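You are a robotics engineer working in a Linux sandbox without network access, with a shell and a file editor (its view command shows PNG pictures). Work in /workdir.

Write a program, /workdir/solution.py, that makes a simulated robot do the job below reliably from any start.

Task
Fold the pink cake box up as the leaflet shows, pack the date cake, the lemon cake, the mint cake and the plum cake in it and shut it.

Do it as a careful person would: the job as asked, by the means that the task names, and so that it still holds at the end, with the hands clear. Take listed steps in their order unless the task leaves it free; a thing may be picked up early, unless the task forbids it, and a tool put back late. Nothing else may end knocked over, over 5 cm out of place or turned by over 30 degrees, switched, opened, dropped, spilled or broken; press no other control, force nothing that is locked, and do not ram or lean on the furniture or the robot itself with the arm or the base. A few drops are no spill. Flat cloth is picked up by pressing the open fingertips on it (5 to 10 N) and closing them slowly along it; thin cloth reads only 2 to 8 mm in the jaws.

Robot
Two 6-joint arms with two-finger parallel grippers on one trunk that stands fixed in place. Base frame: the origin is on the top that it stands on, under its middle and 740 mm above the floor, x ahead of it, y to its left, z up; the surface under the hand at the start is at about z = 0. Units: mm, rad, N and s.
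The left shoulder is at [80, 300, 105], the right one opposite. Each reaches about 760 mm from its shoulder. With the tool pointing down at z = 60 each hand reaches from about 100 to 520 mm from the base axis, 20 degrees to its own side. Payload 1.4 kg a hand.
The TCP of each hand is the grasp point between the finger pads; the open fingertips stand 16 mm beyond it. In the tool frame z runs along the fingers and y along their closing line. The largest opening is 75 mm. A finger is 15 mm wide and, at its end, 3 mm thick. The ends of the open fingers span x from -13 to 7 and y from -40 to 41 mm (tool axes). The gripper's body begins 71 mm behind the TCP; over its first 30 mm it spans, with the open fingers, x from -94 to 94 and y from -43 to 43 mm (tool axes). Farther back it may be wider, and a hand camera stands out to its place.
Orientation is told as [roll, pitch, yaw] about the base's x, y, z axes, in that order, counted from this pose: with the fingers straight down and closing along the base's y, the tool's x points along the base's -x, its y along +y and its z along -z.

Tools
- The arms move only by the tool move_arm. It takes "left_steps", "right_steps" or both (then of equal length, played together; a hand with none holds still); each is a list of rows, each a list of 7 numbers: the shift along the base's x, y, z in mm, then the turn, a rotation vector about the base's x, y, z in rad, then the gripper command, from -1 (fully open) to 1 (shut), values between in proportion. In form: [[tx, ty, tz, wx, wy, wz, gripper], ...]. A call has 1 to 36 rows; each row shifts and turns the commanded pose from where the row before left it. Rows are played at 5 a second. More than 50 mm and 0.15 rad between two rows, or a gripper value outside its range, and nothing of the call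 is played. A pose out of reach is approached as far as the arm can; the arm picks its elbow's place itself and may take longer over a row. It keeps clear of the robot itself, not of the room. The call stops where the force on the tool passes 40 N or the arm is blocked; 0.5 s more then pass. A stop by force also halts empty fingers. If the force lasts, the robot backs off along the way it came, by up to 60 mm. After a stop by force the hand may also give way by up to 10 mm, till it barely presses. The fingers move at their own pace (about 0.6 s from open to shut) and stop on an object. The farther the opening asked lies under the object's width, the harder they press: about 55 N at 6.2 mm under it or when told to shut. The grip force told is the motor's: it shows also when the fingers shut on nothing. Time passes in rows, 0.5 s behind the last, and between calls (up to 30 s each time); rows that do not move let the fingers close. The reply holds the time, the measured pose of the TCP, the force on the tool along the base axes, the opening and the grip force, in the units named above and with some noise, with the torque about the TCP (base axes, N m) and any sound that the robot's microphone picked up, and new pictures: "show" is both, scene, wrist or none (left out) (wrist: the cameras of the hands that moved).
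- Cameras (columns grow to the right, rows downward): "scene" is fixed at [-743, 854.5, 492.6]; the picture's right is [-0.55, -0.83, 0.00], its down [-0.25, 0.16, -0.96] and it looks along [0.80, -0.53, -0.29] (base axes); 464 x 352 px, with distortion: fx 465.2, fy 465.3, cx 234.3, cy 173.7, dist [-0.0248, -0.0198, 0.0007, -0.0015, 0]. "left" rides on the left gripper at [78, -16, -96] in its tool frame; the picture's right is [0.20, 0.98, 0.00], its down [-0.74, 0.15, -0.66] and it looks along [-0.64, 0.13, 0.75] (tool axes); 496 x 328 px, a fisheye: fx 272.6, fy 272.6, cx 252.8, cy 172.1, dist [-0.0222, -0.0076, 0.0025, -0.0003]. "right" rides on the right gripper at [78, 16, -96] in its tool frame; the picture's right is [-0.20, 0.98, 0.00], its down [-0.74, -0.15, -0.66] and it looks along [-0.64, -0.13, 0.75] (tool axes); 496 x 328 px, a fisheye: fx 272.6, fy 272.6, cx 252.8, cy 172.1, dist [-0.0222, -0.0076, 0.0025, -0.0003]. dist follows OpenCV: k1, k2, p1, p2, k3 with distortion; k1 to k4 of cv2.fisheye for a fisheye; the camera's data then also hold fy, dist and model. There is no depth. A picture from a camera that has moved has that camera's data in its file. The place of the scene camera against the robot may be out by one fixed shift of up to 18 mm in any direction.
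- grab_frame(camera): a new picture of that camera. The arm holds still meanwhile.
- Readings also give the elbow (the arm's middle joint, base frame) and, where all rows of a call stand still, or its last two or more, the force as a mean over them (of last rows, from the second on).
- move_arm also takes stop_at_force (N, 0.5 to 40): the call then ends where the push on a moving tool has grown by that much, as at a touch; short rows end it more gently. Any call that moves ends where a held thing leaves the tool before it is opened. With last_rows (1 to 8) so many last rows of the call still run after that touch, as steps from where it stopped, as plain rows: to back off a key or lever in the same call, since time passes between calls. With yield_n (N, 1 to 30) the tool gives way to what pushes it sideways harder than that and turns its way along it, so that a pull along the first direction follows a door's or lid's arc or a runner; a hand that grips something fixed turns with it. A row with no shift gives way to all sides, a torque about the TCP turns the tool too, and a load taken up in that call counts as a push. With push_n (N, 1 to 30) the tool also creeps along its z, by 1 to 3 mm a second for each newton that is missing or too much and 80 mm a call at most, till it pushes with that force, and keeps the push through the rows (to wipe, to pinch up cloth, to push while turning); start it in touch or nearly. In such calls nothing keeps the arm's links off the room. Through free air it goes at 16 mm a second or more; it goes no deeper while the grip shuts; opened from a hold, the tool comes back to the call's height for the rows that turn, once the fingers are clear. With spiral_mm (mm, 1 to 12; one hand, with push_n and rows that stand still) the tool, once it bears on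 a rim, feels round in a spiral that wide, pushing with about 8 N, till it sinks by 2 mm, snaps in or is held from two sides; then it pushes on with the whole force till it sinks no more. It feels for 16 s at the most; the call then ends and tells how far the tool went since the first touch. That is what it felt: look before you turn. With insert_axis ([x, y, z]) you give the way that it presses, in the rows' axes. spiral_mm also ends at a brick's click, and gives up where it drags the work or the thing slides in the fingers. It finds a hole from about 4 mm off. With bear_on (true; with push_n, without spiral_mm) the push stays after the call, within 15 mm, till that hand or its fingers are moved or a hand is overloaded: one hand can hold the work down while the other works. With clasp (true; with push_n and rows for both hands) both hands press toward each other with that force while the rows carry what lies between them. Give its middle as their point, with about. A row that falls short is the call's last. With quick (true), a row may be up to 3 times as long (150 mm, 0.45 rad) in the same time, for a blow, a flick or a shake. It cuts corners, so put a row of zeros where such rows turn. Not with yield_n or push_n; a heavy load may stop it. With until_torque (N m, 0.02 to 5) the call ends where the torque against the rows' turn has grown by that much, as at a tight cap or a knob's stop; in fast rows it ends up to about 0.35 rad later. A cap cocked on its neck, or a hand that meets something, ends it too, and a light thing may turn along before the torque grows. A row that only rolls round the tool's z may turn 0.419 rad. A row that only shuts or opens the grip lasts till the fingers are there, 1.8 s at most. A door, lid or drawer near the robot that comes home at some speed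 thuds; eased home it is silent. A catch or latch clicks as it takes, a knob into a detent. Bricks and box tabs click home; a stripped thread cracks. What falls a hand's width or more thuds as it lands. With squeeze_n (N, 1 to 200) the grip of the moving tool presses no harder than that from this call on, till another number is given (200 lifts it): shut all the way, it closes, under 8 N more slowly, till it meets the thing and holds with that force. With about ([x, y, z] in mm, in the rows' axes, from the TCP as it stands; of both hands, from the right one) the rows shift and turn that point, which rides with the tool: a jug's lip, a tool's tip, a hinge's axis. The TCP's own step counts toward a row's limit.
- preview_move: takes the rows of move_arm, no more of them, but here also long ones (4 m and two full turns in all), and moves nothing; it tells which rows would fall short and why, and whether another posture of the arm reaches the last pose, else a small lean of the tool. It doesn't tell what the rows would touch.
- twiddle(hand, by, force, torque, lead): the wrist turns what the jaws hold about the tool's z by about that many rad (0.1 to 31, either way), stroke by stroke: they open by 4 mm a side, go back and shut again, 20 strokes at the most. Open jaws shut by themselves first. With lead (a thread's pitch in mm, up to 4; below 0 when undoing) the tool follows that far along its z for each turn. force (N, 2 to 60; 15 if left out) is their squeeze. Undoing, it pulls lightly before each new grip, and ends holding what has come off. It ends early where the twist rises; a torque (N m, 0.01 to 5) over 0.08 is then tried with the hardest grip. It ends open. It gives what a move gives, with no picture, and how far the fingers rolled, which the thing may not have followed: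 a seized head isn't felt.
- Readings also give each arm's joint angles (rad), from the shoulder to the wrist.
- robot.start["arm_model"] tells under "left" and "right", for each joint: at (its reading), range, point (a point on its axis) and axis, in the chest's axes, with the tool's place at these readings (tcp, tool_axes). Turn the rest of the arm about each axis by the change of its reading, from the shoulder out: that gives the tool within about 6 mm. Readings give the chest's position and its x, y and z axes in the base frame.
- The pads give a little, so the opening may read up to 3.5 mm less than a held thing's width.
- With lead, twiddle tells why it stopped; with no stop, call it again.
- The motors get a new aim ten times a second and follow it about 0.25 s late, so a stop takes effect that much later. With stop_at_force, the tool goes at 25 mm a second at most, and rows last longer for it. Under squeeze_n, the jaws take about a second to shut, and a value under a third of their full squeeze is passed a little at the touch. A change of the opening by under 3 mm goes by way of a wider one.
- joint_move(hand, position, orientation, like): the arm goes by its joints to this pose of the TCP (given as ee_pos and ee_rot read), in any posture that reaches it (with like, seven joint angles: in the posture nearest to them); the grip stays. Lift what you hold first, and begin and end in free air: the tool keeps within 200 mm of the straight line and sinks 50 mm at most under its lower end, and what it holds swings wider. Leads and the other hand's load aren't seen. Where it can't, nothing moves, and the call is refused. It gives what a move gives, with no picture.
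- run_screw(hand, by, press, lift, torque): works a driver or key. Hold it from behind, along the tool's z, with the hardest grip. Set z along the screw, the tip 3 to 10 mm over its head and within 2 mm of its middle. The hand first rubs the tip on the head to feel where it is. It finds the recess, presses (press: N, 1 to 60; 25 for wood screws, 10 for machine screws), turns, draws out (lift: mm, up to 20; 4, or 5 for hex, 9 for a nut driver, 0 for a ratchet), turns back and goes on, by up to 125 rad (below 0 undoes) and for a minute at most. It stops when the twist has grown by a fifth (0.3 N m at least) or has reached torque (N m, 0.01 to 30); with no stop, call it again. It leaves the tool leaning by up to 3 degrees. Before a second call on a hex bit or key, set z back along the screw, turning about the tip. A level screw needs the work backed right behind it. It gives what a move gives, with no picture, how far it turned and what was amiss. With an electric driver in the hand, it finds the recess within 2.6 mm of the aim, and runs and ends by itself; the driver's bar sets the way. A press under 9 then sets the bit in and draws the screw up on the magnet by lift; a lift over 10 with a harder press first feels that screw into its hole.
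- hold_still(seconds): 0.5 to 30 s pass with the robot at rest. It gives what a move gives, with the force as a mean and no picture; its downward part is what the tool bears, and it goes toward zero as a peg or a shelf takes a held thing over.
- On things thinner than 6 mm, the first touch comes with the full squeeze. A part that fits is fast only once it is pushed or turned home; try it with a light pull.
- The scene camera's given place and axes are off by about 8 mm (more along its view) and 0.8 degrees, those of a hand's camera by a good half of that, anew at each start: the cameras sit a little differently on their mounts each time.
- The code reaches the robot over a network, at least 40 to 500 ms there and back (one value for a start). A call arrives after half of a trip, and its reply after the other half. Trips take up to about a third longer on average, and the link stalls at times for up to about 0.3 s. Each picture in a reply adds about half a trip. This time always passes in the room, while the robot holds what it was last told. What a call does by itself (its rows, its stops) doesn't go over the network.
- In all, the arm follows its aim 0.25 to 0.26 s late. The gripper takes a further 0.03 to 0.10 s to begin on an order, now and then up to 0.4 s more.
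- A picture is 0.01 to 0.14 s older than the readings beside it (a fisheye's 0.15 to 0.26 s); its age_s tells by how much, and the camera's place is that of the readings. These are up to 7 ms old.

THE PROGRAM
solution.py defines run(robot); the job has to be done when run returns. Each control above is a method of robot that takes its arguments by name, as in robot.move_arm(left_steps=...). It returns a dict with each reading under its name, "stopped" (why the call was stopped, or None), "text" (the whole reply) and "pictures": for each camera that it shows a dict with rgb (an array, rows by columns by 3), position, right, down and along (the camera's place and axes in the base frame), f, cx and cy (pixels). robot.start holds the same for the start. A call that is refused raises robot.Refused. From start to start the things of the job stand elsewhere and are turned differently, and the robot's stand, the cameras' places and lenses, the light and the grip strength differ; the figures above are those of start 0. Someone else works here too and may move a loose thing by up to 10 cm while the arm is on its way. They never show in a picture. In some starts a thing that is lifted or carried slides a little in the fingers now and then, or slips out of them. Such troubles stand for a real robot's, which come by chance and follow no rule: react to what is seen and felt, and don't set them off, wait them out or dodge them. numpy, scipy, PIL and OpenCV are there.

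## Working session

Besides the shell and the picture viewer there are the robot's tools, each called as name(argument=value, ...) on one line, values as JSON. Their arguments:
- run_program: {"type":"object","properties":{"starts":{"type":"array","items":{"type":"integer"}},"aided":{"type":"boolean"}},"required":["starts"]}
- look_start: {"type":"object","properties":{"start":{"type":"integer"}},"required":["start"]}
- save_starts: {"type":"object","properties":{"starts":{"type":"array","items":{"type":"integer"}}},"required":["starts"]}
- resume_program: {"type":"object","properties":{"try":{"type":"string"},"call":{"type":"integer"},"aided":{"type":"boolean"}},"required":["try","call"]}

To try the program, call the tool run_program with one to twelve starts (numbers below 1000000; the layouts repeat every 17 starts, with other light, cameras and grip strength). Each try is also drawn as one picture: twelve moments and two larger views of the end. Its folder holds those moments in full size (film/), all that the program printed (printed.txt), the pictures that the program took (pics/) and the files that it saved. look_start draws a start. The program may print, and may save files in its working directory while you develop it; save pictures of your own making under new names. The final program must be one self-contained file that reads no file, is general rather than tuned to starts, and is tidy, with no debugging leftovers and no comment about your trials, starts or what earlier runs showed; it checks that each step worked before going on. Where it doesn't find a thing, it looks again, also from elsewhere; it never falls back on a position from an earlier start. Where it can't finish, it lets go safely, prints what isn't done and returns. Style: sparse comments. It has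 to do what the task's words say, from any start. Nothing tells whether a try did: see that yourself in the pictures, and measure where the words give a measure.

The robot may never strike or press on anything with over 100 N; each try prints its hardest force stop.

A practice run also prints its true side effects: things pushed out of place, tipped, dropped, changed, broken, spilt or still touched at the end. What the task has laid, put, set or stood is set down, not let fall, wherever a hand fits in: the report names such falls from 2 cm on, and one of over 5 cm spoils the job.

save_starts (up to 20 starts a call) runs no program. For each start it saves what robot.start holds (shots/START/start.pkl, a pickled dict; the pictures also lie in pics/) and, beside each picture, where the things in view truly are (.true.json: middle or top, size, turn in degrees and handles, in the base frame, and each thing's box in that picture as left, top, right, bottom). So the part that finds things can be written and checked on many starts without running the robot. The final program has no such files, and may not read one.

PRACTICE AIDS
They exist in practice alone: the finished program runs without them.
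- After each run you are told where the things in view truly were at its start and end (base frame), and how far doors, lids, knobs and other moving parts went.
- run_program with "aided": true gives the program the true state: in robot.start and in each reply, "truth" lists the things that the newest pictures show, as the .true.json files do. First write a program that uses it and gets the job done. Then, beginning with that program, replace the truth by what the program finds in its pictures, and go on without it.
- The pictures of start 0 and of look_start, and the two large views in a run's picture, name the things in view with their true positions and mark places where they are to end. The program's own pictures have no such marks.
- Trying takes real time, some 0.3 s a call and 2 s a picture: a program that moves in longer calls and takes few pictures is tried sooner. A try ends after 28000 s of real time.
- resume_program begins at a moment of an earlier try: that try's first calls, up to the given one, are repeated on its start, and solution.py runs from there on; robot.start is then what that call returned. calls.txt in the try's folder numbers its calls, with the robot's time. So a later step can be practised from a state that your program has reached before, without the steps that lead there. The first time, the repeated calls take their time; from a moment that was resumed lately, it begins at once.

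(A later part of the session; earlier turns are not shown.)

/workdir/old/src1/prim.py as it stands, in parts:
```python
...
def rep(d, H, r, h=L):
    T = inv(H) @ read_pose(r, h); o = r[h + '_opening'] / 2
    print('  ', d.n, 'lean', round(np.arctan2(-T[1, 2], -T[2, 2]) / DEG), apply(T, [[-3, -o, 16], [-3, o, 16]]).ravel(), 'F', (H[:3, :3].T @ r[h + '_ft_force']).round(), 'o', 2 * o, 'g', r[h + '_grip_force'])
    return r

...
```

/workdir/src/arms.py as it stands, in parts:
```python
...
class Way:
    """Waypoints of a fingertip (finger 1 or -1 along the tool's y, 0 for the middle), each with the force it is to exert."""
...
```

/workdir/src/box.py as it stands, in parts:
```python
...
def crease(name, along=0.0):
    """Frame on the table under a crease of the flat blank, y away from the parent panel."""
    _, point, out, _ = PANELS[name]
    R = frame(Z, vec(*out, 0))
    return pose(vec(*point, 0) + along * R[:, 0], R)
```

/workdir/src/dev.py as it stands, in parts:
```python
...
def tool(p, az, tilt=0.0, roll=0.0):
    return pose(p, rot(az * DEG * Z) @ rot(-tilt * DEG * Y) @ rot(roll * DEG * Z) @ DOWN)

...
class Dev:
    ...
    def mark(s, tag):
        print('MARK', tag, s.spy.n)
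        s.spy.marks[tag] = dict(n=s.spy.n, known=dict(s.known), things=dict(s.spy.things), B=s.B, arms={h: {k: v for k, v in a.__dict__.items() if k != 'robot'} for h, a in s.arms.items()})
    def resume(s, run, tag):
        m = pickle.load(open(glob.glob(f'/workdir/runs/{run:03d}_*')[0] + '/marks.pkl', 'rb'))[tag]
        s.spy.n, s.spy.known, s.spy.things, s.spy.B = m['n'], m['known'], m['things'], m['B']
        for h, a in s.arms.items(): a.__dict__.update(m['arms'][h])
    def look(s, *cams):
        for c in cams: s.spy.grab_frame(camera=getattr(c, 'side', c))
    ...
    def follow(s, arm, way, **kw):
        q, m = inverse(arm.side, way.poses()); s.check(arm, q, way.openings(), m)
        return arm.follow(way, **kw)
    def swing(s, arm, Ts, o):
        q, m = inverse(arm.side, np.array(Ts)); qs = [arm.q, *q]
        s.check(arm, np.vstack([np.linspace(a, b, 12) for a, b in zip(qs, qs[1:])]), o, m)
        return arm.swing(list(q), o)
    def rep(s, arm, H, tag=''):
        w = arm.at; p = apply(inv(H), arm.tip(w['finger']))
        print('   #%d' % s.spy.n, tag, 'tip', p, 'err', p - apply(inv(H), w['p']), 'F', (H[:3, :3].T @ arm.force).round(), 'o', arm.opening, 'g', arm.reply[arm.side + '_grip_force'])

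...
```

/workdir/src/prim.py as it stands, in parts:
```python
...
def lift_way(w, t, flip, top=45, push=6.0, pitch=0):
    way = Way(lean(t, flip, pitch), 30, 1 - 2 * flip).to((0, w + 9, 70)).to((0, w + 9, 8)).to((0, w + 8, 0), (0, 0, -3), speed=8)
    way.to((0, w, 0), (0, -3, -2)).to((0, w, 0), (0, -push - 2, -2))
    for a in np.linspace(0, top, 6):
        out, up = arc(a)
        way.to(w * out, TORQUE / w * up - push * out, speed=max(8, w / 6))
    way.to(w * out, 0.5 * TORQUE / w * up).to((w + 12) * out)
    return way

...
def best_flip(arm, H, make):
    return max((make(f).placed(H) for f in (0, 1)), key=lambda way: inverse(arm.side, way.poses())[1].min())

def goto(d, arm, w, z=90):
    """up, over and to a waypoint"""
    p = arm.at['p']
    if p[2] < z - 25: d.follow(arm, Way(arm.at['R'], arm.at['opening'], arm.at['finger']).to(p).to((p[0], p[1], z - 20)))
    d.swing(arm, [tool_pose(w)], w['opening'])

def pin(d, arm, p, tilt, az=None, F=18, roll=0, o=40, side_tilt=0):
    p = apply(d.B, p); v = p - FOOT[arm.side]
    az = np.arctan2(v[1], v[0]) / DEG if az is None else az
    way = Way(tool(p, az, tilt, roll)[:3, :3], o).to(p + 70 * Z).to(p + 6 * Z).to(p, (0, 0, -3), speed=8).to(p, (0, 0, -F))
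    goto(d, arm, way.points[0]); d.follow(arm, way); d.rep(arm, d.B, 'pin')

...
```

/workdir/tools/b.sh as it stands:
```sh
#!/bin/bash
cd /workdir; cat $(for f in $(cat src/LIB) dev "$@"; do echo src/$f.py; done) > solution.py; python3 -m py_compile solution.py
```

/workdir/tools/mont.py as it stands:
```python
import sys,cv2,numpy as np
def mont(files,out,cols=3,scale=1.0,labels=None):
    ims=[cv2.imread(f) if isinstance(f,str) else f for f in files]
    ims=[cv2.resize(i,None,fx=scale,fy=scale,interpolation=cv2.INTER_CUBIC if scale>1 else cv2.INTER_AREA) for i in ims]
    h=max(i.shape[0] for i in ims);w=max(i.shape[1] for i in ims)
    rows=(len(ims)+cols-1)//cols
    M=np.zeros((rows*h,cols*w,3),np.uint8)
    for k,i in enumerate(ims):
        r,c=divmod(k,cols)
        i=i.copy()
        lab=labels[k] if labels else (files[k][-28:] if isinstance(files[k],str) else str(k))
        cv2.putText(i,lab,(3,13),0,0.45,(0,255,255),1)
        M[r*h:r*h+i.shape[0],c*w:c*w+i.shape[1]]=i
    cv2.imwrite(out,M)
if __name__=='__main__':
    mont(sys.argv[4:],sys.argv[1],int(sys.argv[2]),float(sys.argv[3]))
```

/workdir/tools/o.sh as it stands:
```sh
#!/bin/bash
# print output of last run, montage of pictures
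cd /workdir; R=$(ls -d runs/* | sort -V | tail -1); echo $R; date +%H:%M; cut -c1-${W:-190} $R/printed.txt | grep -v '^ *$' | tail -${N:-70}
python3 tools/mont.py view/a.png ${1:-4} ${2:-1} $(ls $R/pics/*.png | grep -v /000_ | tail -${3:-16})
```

```bash
cd /workdir && cat >> src/prim.py <<'EOF'

def stepwise(d, arm, way, H, first=0):
    for i, w in enumerate(way.points):
        if i < first: continue
        one = Way(None); one.points = way.points[:i + 1] if i == first else [w]
        d.follow(arm, one); d.rep(arm, H, str((H[:3, :3].T @ w['force']).round()))
EOF
cat > src/t1.py <<'EOF'

def main(d):
    L, R = d.L, d.R
    d.swing(R, [tool([230, -300, 130], 0), tool([130, -150, 130], 65)], 40)
    pin(d, R, (-10, -55, 3), 30)
    d.mark('pin')
    for t in 10, 0:
        H = d.B @ crease('side+')
        way = best_flip(L, H, lambda f: lift_way(48, t, f))
        goto(d, L, way.points[0]); stepwise(d, L, way, H, 1); d.look(L)
EOF
tools/b.sh prim t1
```

```text
(no output)
```

run_program(starts=[1], aided=true)

```text
start 1: the program ran to its end; ended at 38 s after 32 calls; force stops 0; side effects: cake box is still touched; cake box left side is still touched; picture: runs/022_start1/film.png
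truly, at the start (base frame, mm): pink cake box middle [316.0, 192.0, 2.0], turned 103.0 degrees; date cake middle [674.0, 112.0, 20.0], turned 104.0 degrees; pink cake box inside top [314.0, 192.0, 3.0], turned 103.0 degrees; lemon cake middle [659.0, 201.0, 20.0], turned 100.0 degrees; mint cake middle [570.0, 185.0, 20.0], turned 104.0 degrees; plum cake middle [585.0, 97.0, 20.0], turned 92.0 degrees; pink cake box right front ear middle [402.0, 320.0, 2.0], turned to -0.0 degrees (shut 90.0, open 0.0); pink cake box front wall middle [424.0, 217.0, 2.0], turned to -0.0 degrees (shut 90.0, open 0.0); pink cake box wall top middle [451.0, 223.0, 2.0], turned to -0.0 degrees (shut 90.0, open 0.0); pink cake box inner wall middle [477.0, 230.0, 2.0], turned to 0.0 degrees (shut 90.0, open 0.0); pink cake box right side middle [292.0, 295.0, 2.0], turned to 0.0 degrees (shut 90.0, open 0.0); pink cake box left front ear middle [449.0, 115.0, 2.0], turned to -0.0 degrees (shut 90.0, open 0.0); pink cake box right back ear middle [185.0, 270.0, 2.0], turned to 0.0 degrees (shut 90.0, open 0.0); pink cake box left side middle [340.0, 89.0, 2.0], turned to 0.0 degrees (shut 90.0, open 0.0); cake box leaflet middle [601.0, -169.0, 133.0], turned 166.0 degrees; pink cake box back wall middle [208.0, 167.0, 2.0], turned to -0.0 degrees (shut 90.0, open 0.0)
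truly, at the end (base frame, mm): pink cake box middle [316.0, 192.0, 2.0], turned 103.0 degrees; date cake middle [674.0, 112.0, 20.0], turned 104.0 degrees; pink cake box inside top [314.0, 192.0, 3.0], turned 103.0 degrees; lemon cake middle [659.0, 201.0, 20.0], turned 100.0 degrees; mint cake middle [570.0, 185.0, 20.0], turned 104.0 degrees; plum cake middle [585.0, 97.0, 20.0], turned 92.0 degrees; pink cake box left side middle [340.0, 89.0, 2.0], turned to 0.1 degrees (shut 90.0, open 0.0); pink cake box right side middle [292.0, 295.0, 2.0], turned to -0.0 degrees (shut 90.0, open 0.0); pink cake box left back ear middle [233.0, 65.0, 2.0], turned to 0.1 degrees (shut 90.0, open 0.0); pink cake box back wall middle [208.0, 167.0, 2.0], turned to 0.1 degrees (shut 90.0, open 0.0); pink cake box right back ear middle [185.0, 270.0, 2.0], turned to 0.2 degrees (shut 90.0, open 0.0); pink cake box right front ear middle [402.0, 320.0, 2.0], turned to 0.0 degrees (shut 90.0, open 0.0); pink cake box left front ear middle [449.0, 115.0, 2.0], turned to -0.0 degrees (shut 90.0, open 0.0); pink cake box front wall middle [424.0, 217.0, 2.0], turned to 0.0 degrees (shut 90.0, open 0.0); pink cake box wall top middle [451.0, 223.0, 2.0], turned to -0.0 degrees (shut 90.0, open 0.0); pink cake box inner wall middle [477.0, 230.0, 2.0], turned to -0.0 degrees (shut 90.0, open 0.0)
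truly, parts that move: pink cake box right front ear turns from 90 (shut) to 0 (open) degrees: -0 at the start, -0 to -0 on the way, 0 at the end; pink cake box front wall turns from 90 (shut) to 0 (open) degrees: -0 at the start, -0 to -0 on the way, 0 at the end; pink cake box wall top turns from 90 (shut) to 0 (open) degrees: -0 at the start, -0 to -0 on the way, -0 at the end; pink cake box inner wall turns from 90 (shut) to 0 (open) degrees: 0 at the start, 0 to 0 on the way, -0 at the end; pink cake box right side turns from 90 (shut) to 0 (open) degrees: 0 at the start, -0.1 to 0.9 on the way, -0 at the end; pink cake box left front ear turns from 90 (shut) to 0 (open) degrees: -0 at the start, -0 to -0 on the way, -0 at the end; pink cake box right back ear turns from 90 (shut) to 0 (open) degrees: 0 at the start, 0 to 0.2 on the way, 0.2 at the end; pink cake box left side turns from 90 (shut) to 0 (open) degrees: 0 at the start, 0 to 0.1 on the way, 0.1 at the end
```

```bash
cd /workdir && N=200 W=220 tools/o.sh 4 0.75
```

```text
runs/022_start1
22:28
   #0 truth box [316.0, 192.0, 2.0] 103.0 tilt 0
   #3 pin tip [-17.1 -58.    7.4] err [-7.1 -3.   4.4] F [  2.   2. -23.] o 39.9 g 0.0
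MARK pin 3
   #5 [0. 0. 0.] tip [-0.9 56.9  7.7] err [-0.9 -0.1 -0.3] F [-0. -0. -0.] o 30.7 g 0.1
   #6 [ 0.  0. -3.] tip [-1.8 57.1  0.1] err [-1.8  1.1  0.1] F [-1. -0. -8.] o 30.6 g 0.0
   #7 [ 0. -3. -2.] tip [-1.8 55.5  0.3] err [-1.8  7.5  0.3] F [ 1. -7. -8.] o 31.1 g 3.3
   #8 [ 0. -8. -2.] tip [-2.1 44.6  0.5] err [-2.1 -3.4  0.5] F [-1. -9. -5.] o 31.4 g 3.4
   #9 [ 0. -6.  3.] tip [-1.8 45.4  0.7] err [-1.8 -2.6  0.7] F [-1. -4. -1.] o 31.0 g 2.4
   #10 [ 0. -6.  2.] tip [ 0.5 32.3 11.6] err [  0.5 -15.1   4. ] F [ 0. -1.  0.] o 30.7 g 0.1
   #11 [ 0. -7.  1.] tip [ 2.2 25.9 19.9] err [  2.2 -19.7   5.1] F [0. 0. 1.] o 30.7 g 0.1
   #12 [-0. -7. -0.] tip [ 2.2 22.5 25.8] err [  2.2 -20.3   4. ] F [-1. -1. -0.] o 30.7 g 0.2
   #13 [-0. -6. -1.] tip [ 2.1 15.3 30.8] err [  2.1 -23.6   2.5] F [ 0. -0.  0.] o 30.7 g 0.1
   #14 [ 0. -6. -2.] tip [ 2.6 12.9 35.2] err [  2.6 -21.    1.2] F [0. 0. 1.] o 30.7 g 0.0
   #15 [-0. -1.  1.] tip [ 0.9 31.2 37.4] err [ 0.9 -2.7  3.5] F [0. 1. 1.] o 30.7 g 0.1
   #16 [0. 0. 0.] tip [ 0.  42.9 43.1] err [0.  0.5 0.7] F [-0.  1.  1.] o 30.7 g 0.1
   #17 truth box [316.0, 192.0, 2.0] 103.0 tilt 0
   #20 [0. 0. 0.] tip [-1.3 58.3  7.2] err [-1.3  1.3 -0.8] F [ 1.  1. -1.] o 30.7 g 0.1
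   #21 [ 0.  0. -3.] tip [-2.  56.3  2.3] err [-2.   0.3  2.3] F [-1. -2. -8.] o 30.5 g 0.1
   #22 [ 0. -3. -2.] tip [-2. 51.  3.] err [-2.  3.  3.] F [ 1. -4. -5.] o 30.2 g 0.1
   #23 [ 0. -8. -2.] tip [-1.8 40.1  2.3] err [-1.8 -7.9  2.3] F [-0. -6. -8.] o 31.1 g 3.2
   #24 [ 0. -6.  3.] tip [-1.7 41.1  2.4] err [-1.7 -6.9  2.4] F [ 1. -2. -4.] o 30.9 g 1.0
   #25 [ 0. -6.  2.] tip [ 3.2 28.2  7.8] err [  3.2 -19.2   0.3] F [ 1. -1.  1.] o 30.7 g 0.0
   #26 [ 0. -7.  1.] tip [ 6.4 24.3 16.7] err [  6.4 -21.4   1.9] F [-1. -0.  1.] o 30.7 g 0.1
   #27 [-0. -7. -0.] tip [ 4.9 18.  22.3] err [  4.9 -24.8   0.5] F [-0. -0.  2.] o 30.7 g 0.1
   #28 [-0. -6. -1.] tip [ 6.6 15.9 27.6] err [  6.6 -22.9  -0.6] F [-1. -0.  1.] o 30.7 g 0.1
   #29 [ 0. -6. -2.] tip [ 5.5  8.3 32.5] err [  5.5 -25.7  -1.5] F [1. 0. 1.] o 30.7 g 0.1
   #30 [-0. -1.  1.] tip [ 1.3 31.2 35.6] err [ 1.3 -2.7  1.6] F [ 0. -0. -0.] o 30.7 g 0.1
   #31 [0. 0. 0.] tip [-0.6 43.8 43.3] err [-0.6  1.4  0.9] F [ 1. -1.  2.] o 30.7 g 0.1
   #32 truth box [316.0, 192.0, 2.0] 103.0 tilt 0
```

```bash
cd /workdir && sed -i 's/way = Way(lean(t, flip, pitch), 30, 1 - 2 \* flip)/way = Way(lean(t, flip, pitch), 75, 1 - 2 * flip)/' src/prim.py && sed -i "s/'o', arm.opening, 'g'/'lean', round(np.arctan2(-(inv(H) @ arm.T)[1, 2], -arm.T[2, 2]) \/ DEG, 1), 'o', arm.opening, 'g'/" src/dev.py && cat > src/t1.py <<'EOF'

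def main(d):
    L, R = d.L, d.R
    d.resume(22, 'pin')
    for t in 6, 20:
        H = d.B @ crease('side+')
        way = best_flip(L, H, lambda f: lift_way(48, t, f))
        goto(d, L, way.points[0]); stepwise(d, L, way, H, 1); d.look(L)
EOF
tools/b.sh prim t1
```

```text
(no output)
```

resume_program(try="022_start1", call=3, aided=true)

```text
start 1: the program ran to its end; ended at 38 s after 29 calls; force stops 0; side effects: cake box is still touched; cake box left side is still touched; picture: runs/023_start1/film.png
truly, at the start (base frame, mm): pink cake box middle [316.0, 192.0, 2.0], turned 103.0 degrees; date cake middle [674.0, 112.0, 20.0], turned 104.0 degrees; pink cake box inside top [314.0, 192.0, 3.0], turned 103.0 degrees; lemon cake middle [659.0, 201.0, 20.0], turned 100.0 degrees; mint cake middle [570.0, 185.0, 20.0], turned 104.0 degrees; plum cake middle [585.0, 97.0, 20.0], turned 92.0 degrees; pink cake box right front ear middle [402.0, 320.0, 2.0], turned to -0.0 degrees (shut 90.0, open 0.0); pink cake box front wall middle [424.0, 217.0, 2.0], turned to -0.0 degrees (shut 90.0, open 0.0); pink cake box wall top middle [451.0, 223.0, 2.0], turned to -0.0 degrees (shut 90.0, open 0.0); pink cake box inner wall middle [477.0, 230.0, 2.0], turned to 0.0 degrees (shut 90.0, open 0.0); pink cake box right side middle [292.0, 295.0, 2.0], turned to 0.0 degrees (shut 90.0, open 0.0); pink cake box left front ear middle [449.0, 115.0, 2.0], turned to -0.0 degrees (shut 90.0, open 0.0); pink cake box right back ear middle [185.0, 270.0, 2.0], turned to 0.0 degrees (shut 90.0, open 0.0); pink cake box left side middle [340.0, 89.0, 2.0], turned to 0.0 degrees (shut 90.0, open 0.0); cake box leaflet middle [601.0, -169.0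, 133.0], turned 166.0 degrees; pink cake box back wall middle [208.0, 167.0, 2.0], turned to -0.0 degrees (shut 90.0, open 0.0)
truly, at the end (base frame, mm): pink cake box middle [316.0, 192.0, 2.0], turned 103.0 degrees; date cake middle [674.0, 112.0, 20.0], turned 104.0 degrees; pink cake box inside top [314.0, 192.0, 3.0], turned 103.0 degrees; lemon cake middle [659.0, 201.0, 20.0], turned 100.0 degrees; mint cake middle [570.0, 185.0, 20.0], turned 104.0 degrees; plum cake middle [585.0, 97.0, 20.0], turned 92.0 degrees; pink cake box left side middle [340.0, 89.0, 2.0], turned to 0.1 degrees (shut 90.0, open 0.0); pink cake box right side middle [292.0, 295.0, 2.0], turned to 0.9 degrees (shut 90.0, open 0.0); pink cake box left back ear middle [233.0, 65.0, 2.0], turned to 0.1 degrees (shut 90.0, open 0.0); pink cake box back wall middle [208.0, 167.0, 2.0], turned to 0.1 degrees (shut 90.0, open 0.0); pink cake box right back ear middle [185.0, 270.0, 2.0], turned to 0.0 degrees (shut 90.0, open 0.0); pink cake box right front ear middle [402.0, 320.0, 2.0], turned to -0.0 degrees (shut 90.0, open 0.0); pink cake box left front ear middle [449.0, 115.0, 2.0], turned to -0.0 degrees (shut 90.0, open 0.0); pink cake box front wall middle [424.0, 217.0, 2.0], turned to 0.0 degrees (shut 90.0, open 0.0); pink cake box wall top middle [451.0, 223.0, 2.0], turned to -0.0 degrees (shut 90.0, open 0.0); pink cake box inner wall middle [477.0, 229.0, 2.0], turned to -0.0 degrees (shut 90.0, open 0.0)
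truly, parts that move: pink cake box right front ear turns from 90 (shut) to 0 (open) degrees: -0 at the start, -0 to -0 on the way, -0 at the end; pink cake box front wall turns from 90 (shut) to 0 (open) degrees: -0 at the start, -0 to -0 on the way, 0 at the end; pink cake box wall top turns from 90 (shut) to 0 (open) degrees: -0 at the start, -0 to -0 on the way, -0 at the end; pink cake box inner wall turns from 90 (shut) to 0 (open) degrees: 0 at the start, 0 to 0 on the way, -0 at the end; pink cake box right side turns from 90 (shut) to 0 (open) degrees: 0 at the start, 0 to 0.9 on the way, 0.9 at the end; pink cake box left front ear turns from 90 (shut) to 0 (open) degrees: -0 at the start, -0 to -0 on the way, -0 at the end; pink cake box right back ear turns from 90 (shut) to 0 (open) degrees: 0 at the start, 0 to 0 on the way, 0 at the end; pink cake box left side turns from 90 (shut) to 0 (open) degrees: 0 at the start, 0 to 0.1 on the way, 0.1 at the end
```

```bash
cd /workdir && N=200 W=220 tools/o.sh 4 0.75
```

```text
runs/023_start1
22:30
   #0 truth box [316.0, 192.0, 2.0] 103.0 tilt 0
   #5 [0. 0. 0.] tip [-1.5 58.   7.6] err [-1.5  1.  -0.4] F [-0.  1. -0.] lean 5.9 o 75.0 g 0.1
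   #6 [ 0.  0. -3.] tip [-2.4 55.5 -0.6] err [-2.4 -0.5 -0.6] F [ 1. -2. -6.] lean 6.1 o 75.0 g 0.1
   #7 [ 0. -3. -2.] tip [-1.4 45.4 -0.3] err [-1.4 -2.6 -0.3] F [ 3. -3.  0.] lean 6.3 o 75.0 g 0.3
   #8 [ 0. -8. -2.] tip [-1.  44.4 -0.1] err [-1.  -3.6 -0.1] F [ 2. -7. -1.] lean 6.9 o 75.0 g 0.3
   #9 [ 0. -6.  3.] tip [-1.1 45.   0.3] err [-1.1 -3.   0.3] F [ 1. -3.  3.] lean 6.8 o 75.0 g 0.1
   #10 [ 0. -6.  2.] tip [-0.9 33.7  8.3] err [ -0.9 -13.7   0.8] F [ 1. -1.  3.] lean 9.4 o 75.0 g 0.0
   #11 [ 0. -7.  1.] tip [ 5.6 23.3 16.8] err [  5.6 -22.4   2. ] F [0. 0. 2.] lean 12.0 o 75.0 g 0.1
   #12 [-0. -7. -0.] tip [ 5.9 19.6 21.9] err [  5.9 -23.2   0.1] F [-1. -1.  0.] lean 12.2 o 75.0 g 0.0
   #13 [-0. -6. -1.] tip [ 4.9 12.8 27.3] err [  4.9 -26.1  -0.9] F [ 0. -0.  1.] lean 12.5 o 75.0 g 0.0
   #14 [ 0. -6. -2.] tip [ 5.5  7.8 32.8] err [  5.5 -26.1  -1.1] F [-0. -0.  1.] lean 12.5 o 75.0 g 0.0
   #15 [-0. -1.  1.] tip [ 0.3 31.5 35.8] err [ 0.3 -2.4  1.9] F [-1.  1.  1.] lean 6.7 o 75.0 g 0.0
   #16 [0. 0. 0.] tip [ 0.7 43.1 43.6] err [0.7 0.6 1.2] F [0. 1. 2.] lean 5.9 o 75.0 g 0.1
   #17 truth box [316.0, 192.0, 2.0] 103.0 tilt 0
   #20 [0. 0. 0.] tip [-0.9 58.2  7.2] err [-0.9  1.2 -0.8] F [-0.  0. -1.] lean 20.2 o 75.0 g 0.1
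   #21 [ 0.  0. -3.] tip [-2.  56.2  0.7] err [-2.   0.2  0.7] F [ 0. -2. -8.] lean 19.8 o 74.8 g 0.1
   #22 [ 0. -3. -2.] tip [-2.4 52.   0.9] err [-2.4  4.   0.9] F [-2. -6. -8.] lean 19.2 o 75.0 g 0.3
   #23 [ 0. -8. -2.] tip [-2.1 44.4  1.1] err [-2.1 -3.6  1.1] F [ -2. -10.  -6.] lean 20.8 o 75.0 g 0.2
   #24 [ 0. -6.  3.] tip [-2.3 45.4  1.2] err [-2.3 -2.6  1.2] F [ 1. -3. -0.] lean 20.7 o 75.0 g 0.2
   #25 [ 0. -6.  2.] tip [-1.  33.4 11.4] err [ -1.  -14.    3.9] F [0. 0. 1.] lean 23.7 o 75.0 g 0.1
   #26 [ 0. -7.  1.] tip [-0.3 25.3 20.3] err [ -0.3 -20.4   5.5] F [-1.  0.  1.] lean 25.6 o 75.0 g 0.1
   #27 [-0. -7. -0.] tip [ 0.6 21.5 26. ] err [  0.6 -21.3   4.3] F [ 0. -1.  1.] lean 25.6 o 75.0 g 0.0
   #28 [-0. -6. -1.] tip [-0.2 16.  31.5] err [ -0.2 -22.8   3.3] F [-1. -1.  2.] lean 25.6 o 75.0 g 0.1
   #29 [ 0. -6. -2.] tip [ 1.2 12.7 36. ] err [  1.2 -21.3   2. ] F [ 1. -0.  1.] lean 25.6 o 75.0 g 0.0
   #30 [-0. -1.  1.] tip [ 0.8 30.2 36.5] err [ 0.8 -3.7  2.6] F [ 2.  1. -1.] lean 21.4 o 75.0 g 0.1
   #31 [0. 0. 0.] tip [ 0.3 42.2 43.2] err [ 0.3 -0.3  0.8] F [-0.  0.  1.] lean 20.3 o 75.0 g 0.1
   #32 truth box [316.0, 192.0, 2.0] 103.0 tilt 0
```

```bash
cd /workdir && ls -la . src tools runs | head -100 && cat src/kin.py src/cam.py src/box.py
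```

```text
.:
total 72
drwxr-xr-x 11 agent agent  4096 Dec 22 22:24 .
drwxr-xr-x 22 root  root   4096 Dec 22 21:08 ..
drwxr-xr-x  2 agent agent  4096 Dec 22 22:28 __pycache__
drwxr-xr-x  3 agent agent  4096 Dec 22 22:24 old
drwxr-xr-x  2 agent agent  4096 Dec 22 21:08 pics
drwxr-xr-x 23 agent agent  4096 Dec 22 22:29 runs
drwxr-xr-x 22 agent agent  4096 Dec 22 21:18 shots
-rw-r--r--  1 agent agent 26693 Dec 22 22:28 solution.py
drwxr-xr-x  2 agent agent  4096 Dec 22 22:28 src
drwxr-xr-x  3 agent agent  4096 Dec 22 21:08 start0
drwxr-xr-x  2 agent agent  4096 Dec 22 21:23 tools
drwxr-xr-x  2 agent agent  4096 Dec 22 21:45 view

runs:
total 92
drwxr-xr-x 23 agent agent 4096 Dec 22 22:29 .
drwxr-xr-x 11 agent agent 4096 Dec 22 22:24 ..
drwxr-xr-x  3 agent agent 4096 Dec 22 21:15 002_start5
drwxr-xr-x  4 agent agent 4096 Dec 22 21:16 003_start0
drwxr-xr-x  4 agent agent 4096 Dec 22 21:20 005_start7
drwxr-xr-x  4 agent agent 4096 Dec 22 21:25 006_start7
drwxr-xr-x  4 agent agent 4096 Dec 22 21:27 007_start7
drwxr-xr-x  4 agent agent 4096 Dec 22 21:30 008_start7
drwxr-xr-x  4 agent agent 4096 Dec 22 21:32 009_start7
drwxr-xr-x  4 agent agent 4096 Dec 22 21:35 010_start7
drwxr-xr-x  4 agent agent 4096 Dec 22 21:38 011_start7
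drwxr-xr-x  4 agent agent 4096 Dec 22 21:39 012_start7
drwxr-xr-x  4 agent agent 4096 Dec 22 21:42 013_start7
drwxr-xr-x  4 agent agent 4096 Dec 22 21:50 014_start7
drwxr-xr-x  4 agent agent 4096 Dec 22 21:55 015_start1
drwxr-xr-x  4 agent agent 4096 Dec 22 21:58 016_start1
drwxr-xr-x  4 agent agent 4096 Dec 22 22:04 017_start1
drwxr-xr-x  4 agent agent 4096 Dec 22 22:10 018_start1
drwxr-xr-x  4 agent agent 4096 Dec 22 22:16 019_start1
drwxr-xr-x  4 agent agent 4096 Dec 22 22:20 020_start1
drwxr-xr-x  4 agent agent 4096 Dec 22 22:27 021_start1
drwxr-xr-x  4 agent agent 4096 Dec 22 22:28 022_start1
drwxr-xr-x  4 agent agent 4096 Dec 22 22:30 023_start1

src:
total 56
drwxr-xr-x  2 agent agent 4096 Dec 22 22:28 .
drwxr-xr-x 11 agent agent 4096 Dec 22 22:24 ..
-rw-r--r--  1 agent agent   22 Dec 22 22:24 LIB
-rw-r--r--  1 agent agent 5706 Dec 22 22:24 arms.py
-rw-r--r--  1 agent agent 2192 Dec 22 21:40 box.py
-rw-r--r--  1 agent agent 2781 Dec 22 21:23 cam.py
-rw-r--r--  1 agent agent 4342 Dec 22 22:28 dev.py
-rw-r--r--  1 agent agent 4637 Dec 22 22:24 kin.py
-rw-r--r--  1 agent agent 3920 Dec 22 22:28 prim.py
-rw-r--r--  1 agent agent 2871 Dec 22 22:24 room.py
-rw-r--r--  1 agent agent  244 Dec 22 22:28 t1.py

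tools:
total 28
drwxr-xr-x  2 agent agent 4096 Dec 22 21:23 .
drwxr-xr-x 11 agent agent 4096 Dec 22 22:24 ..
-rwxr-xr-x  1 agent agent  139 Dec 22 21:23 b.sh
-rw-r--r--  1 agent agent  579 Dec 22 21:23 lib.py
-rw-r--r--  1 agent agent  803 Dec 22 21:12 mont.py
-rwxr-xr-x  1 agent agent  304 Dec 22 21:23 o.sh
-rw-r--r--  1 agent agent  662 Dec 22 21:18 starts.py
import numpy as np
import cv2
from scipy import ndimage
from scipy.optimize import least_squares
from scipy.spatial.transform import Rotation

DEG = np.pi / 180
X, Y, Z = np.eye(3)
DOWN = np.diag([-1.0, 1.0, -1.0])
SIGN = {'left': 1, 'right': -1}


def vec(*v):
    return np.array(v, float)


def unit(v):
    v = np.asarray(v, float)
    return v / np.linalg.norm(v)


def wrap(a):
    return (a + np.pi) % (2 * np.pi) - np.pi


def rot(v):
    return cv2.Rodrigues(np.asarray(v, float))[0]


def rotvec(R):
    return Rotation.from_matrix(R).as_rotvec()


def pose(p=(0, 0, 0), R=None):
    T = np.eye(4)
    T[:3, 3] = p
    if R is not None:
        T[:3, :3] = R
    return T


def inv(T):
    return pose(-T[:3, :3].T @ T[:3, 3], T[:3, :3].T)


def apply(T, p):
    return np.asarray(p, float) @ T[:3, :3].T + T[:3, 3]


def turn_about(point, v):
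    R = rot(v)
    return pose(point - R @ point, R)


def frame(z, y):
    z = unit(z)
    y = unit(y - z * np.dot(y, z))
    return np.column_stack([np.cross(y, z), y, z])


def blend(A, B, s):
    R = rot(s * rotvec(B[:3, :3] @ A[:3, :3].T)) @ A[:3, :3]
    return pose(A[:3, 3] + s * (B[:3, 3] - A[:3, 3]), R)


def flat(x, y, yaw):
    return pose((x, y, 0), rot(yaw * Z))


def heading(T):
    return np.arctan2(T[..., 1, 0], T[..., 0, 0])


def dot(a, b):
    return (a * b).sum(-1)


def norm(a):
    return np.linalg.norm(a, axis=-1)


Q_LO = vec(-2.58, -1.535, 0.30, -1.535, 0.035, -2.059)
Q_HI = vec(3.01, 2.059, 3.054, 1.535, 3.106, 2.059)
UPPER, FORE, FORE_RISE, WRIST, HAND, HAND_OFFSET = 264.0, 245.0, 60.0, 74.0, 166.3, 44.0
FOOT = {side: vec(60, 300 * s, 105) for side, s in SIGN.items()}
STIFFNESS = vec(80, 80, 80, 10, 10, 10) * 1000
FRICTION_LAG = vec(0.4, 0.65, 0.65, 0.45, 0.5, 0.45) * DEG


def forward(side, q):
    """Tool poses, joint points and joint axes for any array of joint angles."""
    s = SIGN[side]
    q = np.moveaxis(np.asarray(q, float), -1, 0)[..., None]
    out = np.cos(q[0]) * X - s * np.sin(q[0]) * Y
    across = np.cos(q[0]) * Y + s * np.sin(q[0]) * X

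    def link(angle):
        return np.sin(angle) * out + np.cos(angle) * Z

    fore, last = q[1] + q[2], q[1] + q[2] + q[3]
    shoulder = FOOT[side] + 20 * out
    elbow = shoulder + UPPER * link(q[1])
    wrist = elbow + FORE * link(fore) + FORE_RISE * link(fore - np.pi / 2)
    hand = wrist + WRIST * link(last)
    up = link(last - np.pi / 2)
    z = np.sin(q[4]) * link(last) - s * np.cos(q[4]) * across
    level = s * np.cos(q[4]) * link(last) + np.sin(q[4]) * across
    x = -np.cos(q[5]) * up - s * np.sin(q[5]) * level
    y = np.cos(q[5]) * level - s * np.sin(q[5]) * up
    T = np.zeros(z.shape[:-1] + (4, 4))
    T[..., :3, :] = np.stack([x, y, z, hand + HAND * z + HAND_OFFSET * x], -1)
    T[..., 3, 3] = 1
    return (T, np.stack([shoulder - 20 * out, shoulder, elbow, wrist, hand, hand], -2),
            np.stack([0 * z - s * Z, across, across, across, s * up, -s * z], -2))


def inverse(side, T):
    """Joint angles for tool poses and their least distance (rad) from a limit; negative if out of reach."""
    s = SIGN[side]
    x, y, z, p = np.moveaxis(T[..., :3, :], -1, 0)
    hand = p - HAND * z - HAND_OFFSET * x - FOOT[side]
    az = np.arctan2(hand[..., 1], hand[..., 0])
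    cos, sin = np.cos(az)[..., None], np.sin(az)[..., None]
    out, across = cos * X + sin * Y, cos * Y - sin * X
    pitch = np.pi / 2 - np.arctan2(dot(z, out), -z[..., 2])
    swing = np.arcsin(np.clip(dot(z, across), -1, 1))
    up = out * np.sin(pitch)[..., None] + Z * np.cos(pitch)[..., None]
    roll = np.arctan2(dot(y, up), -dot(x, up))
    r, h = dot(hand, out) - 20 - WRIST * np.cos(pitch), hand[..., 2] + WRIST * np.sin(pitch)
    fore, d = np.hypot(FORE, FORE_RISE), np.hypot(r, h)
    bend = np.arccos(np.clip((d * d - UPPER ** 2 - fore ** 2) / (2 * UPPER * fore), -1, 1))
    q2 = np.arctan2(r, h) - np.arctan2(fore * np.sin(bend), UPPER + fore * np.cos(bend))
    q3 = bend + np.arctan2(FORE_RISE, FORE)
    q = np.stack([-s * az, q2, q3, pitch - q2 - q3 + np.pi / 2, np.pi / 2 + s * swing, -s * roll], -1)
    return q, np.minimum(np.minimum(q - Q_LO, Q_HI - q).min(-1), (UPPER + fore - 1 - d) / 50)


def jacobian(side, q, point=None):
    T, points, axes = forward(side, q)
    point = T[..., :3, 3] if point is None else point
    return np.concatenate([np.cross(axes, point[..., None, :] - points), axes], -1)


def read_pose(reply, side):
    return pose(reply[side + '_ee_pos'], Rotation.from_euler('xyz', reply[side + '_ee_rot']).as_matrix() @ DOWN)


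def read_joints(reply, side):
    return np.delete(np.array(reply[side + '_joint angles'], float), 2)




class View:
    """One picture with its lens and the camera's place as read."""

    def __init__(self, pic):
        self.rgb = np.asarray(pic['rgb'])
        self.h, self.w = self.rgb.shape[:2]
        self.f = vec(pic['f'], pic.get('fy', pic['f']))
        self.c = vec(pic['cx'], pic['cy'])
        self.fisheye = pic.get('model') == 'fisheye'
        self.k = np.array(pic.get('dist', np.zeros(5)), float)
        u, _, vt = np.linalg.svd(np.column_stack([pic['right'], pic['down'], pic['along']]))
        self.T = pose(pic['position'], u @ vt)

    def _bend(self, x, y):
        k, r2 = self.k, x * x + y * y
        gain = 1 + r2 * (k[0] + r2 * (k[1] + r2 * k[4]))
        return (x * gain + 2 * k[2] * x * y + k[3] * (r2 + 2 * x * x),
                y * gain + k[2] * (r2 + 2 * y * y) + 2 * k[3] * x * y)

    def _gain(self, angle):
        k, a2 = self.k, angle * angle
        return 1 + a2 * (k[0] + a2 * (k[1] + a2 * (k[2] + a2 * k[3])))

    def pixels(self, p):
        """Pixels of points given in the camera's frame; far outside the picture where unseen."""
        x, y, z = np.moveaxis(np.asarray(p, float), -1, 0)
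        r = np.hypot(x, y) + 1e-9
        angle = np.arctan2(r, z)
        if self.fisheye:
            s = angle * self._gain(angle) / r
            uv = np.stack([x * s, y * s], -1)
        else:
            z = np.maximum(z, 1e-3)
            uv = np.stack(self._bend(x / z, y / z), -1)
        return np.where((angle < (1.5 if self.fisheye else 0.95))[..., None], uv * self.f + self.c, -1e4)

    def project(self, p, T=None):
        return self.pixels(apply(inv(self.T if T is None else T), p))

    def rays(self, uv):
        u, v = np.moveaxis((np.asarray(uv, float) - self.c) / self.f, -1, 0)
        if self.fisheye:
            angle = r = np.hypot(u, v) + 1e-9
            for _ in range(5):
                angle = r / self._gain(angle)
            return np.stack([u / r * np.sin(angle), v / r * np.sin(angle), np.cos(angle)], -1)
        x, y = u, v
        for _ in range(5):
            bx, by = self._bend(x, y)
            x, y = x + u - bx, y + v - by
        d = np.stack([x, y, np.ones_like(x)], -1)
        return d / np.linalg.norm(d, axis=-1, keepdims=True)

    def on_level(self, uv, z, T=None):
        T = self.T if T is None else T
        d = self.rays(uv) @ T[:3, :3].T
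        return T[:3, 3] + d * ((z - T[2, 3]) / np.minimum(d[..., 2:], -1e-3))

    def inside(self, uv, rim=2):
        return (uv[..., 0] > rim) & (uv[..., 0] < self.w - 1 - rim) & (uv[..., 1] > rim) & (uv[..., 1] < self.h - 1 - rim)


def sample(image, uv):
    grid = np.asarray(uv, np.float32)
    out = cv2.remap(image, grid.reshape(len(grid), -1, 2), None, cv2.INTER_LINEAR)
    return out.reshape(grid.shape[:-1] + image.shape[2:])


CARD = 3.0


def both_ways(half):
    return half + [(x, -y) for x, y in half[::-1]]


def blank_panels():
    """name: (parent, point on its crease, direction away from the parent, outline), all in the flat blank."""
    panels = {
        'base': (None, (0, 0), (1, 0), both_ways([(-86.5, 81.5), (86.5, 81.5)])),
        'front': ('base', (86.5, 0), (1, 0), both_ways([(86.5, 81.5), (134, 81.5)])),
        'top': ('front', (134, 0), (1, 0), both_ways([(134, 73), (141.5, 73)])),
        'inner': ('top', (141.5, 0), (1, 0), both_ways([(141.5, 73), (187, 73)])),
        'back': ('base', (-86.5, 0), (-1, 0), both_ways([(-135, 81.5), (-86.5, 81.5)])),
        'lid': ('back', (-135, 0), (-1, 0), both_ways([(-297, 77.5), (-135, 77.5)])),
        'tuck': ('lid', (-297, 0), (-1, 0), both_ways([(-337, 62), (-297, 71)])),
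    }
    for s, mark in (1, '+'), (-1, '-'):
        for name, parent, point, out, outline in (
                ('side', 'base', (0, 81.5), (0, 1), [(-83, 81.5), (-83, 129.5), (83, 129.5), (83, 81.5)]),
                ('fear', 'side' + mark, (83, 106), (1, 0), [(83, 83.5), (83, 128), (125, 128), (141, 118), (141, 83.5)]),
                ('bear', 'side' + mark, (-83, 106), (-1, 0), [(-138, 83.5), (-138, 118), (-122, 128), (-83, 128), (-83, 83.5)]),
                ('wing', 'lid', (-216, 77.5), (0, 1), [(-289, 77.5), (-274, 116), (-185, 116), (-160, 108), (-141, 87), (-141, 77.5)])):
            panels[name + mark] = (parent, (point[0], s * point[1]), (out[0], s * out[1]), [(x, s * y) for x, y in outline][::s])
    return panels


PANELS = blank_panels()


def panel_frames(angles):
    """Where each panel's points of the flat blank lie in the box's frame; angles in degrees."""
    frames = {None: np.eye(4)}
    for name, (parent, point, out, _) in PANELS.items():
        frames[name] = frames[parent] @ turn_about(vec(*point, CARD / 2), angles.get(name, 0) * DEG * vec(out[1], -out[0], 0))
    return frames


def crease(name, along=0.0):
    """Frame on the table under a crease of the flat blank, y away from the parent panel."""
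    _, point, out, _ = PANELS[name]
    R = frame(Z, vec(*out, 0))
    return pose(vec(*point, 0) + along * R[:, 0], R)
```

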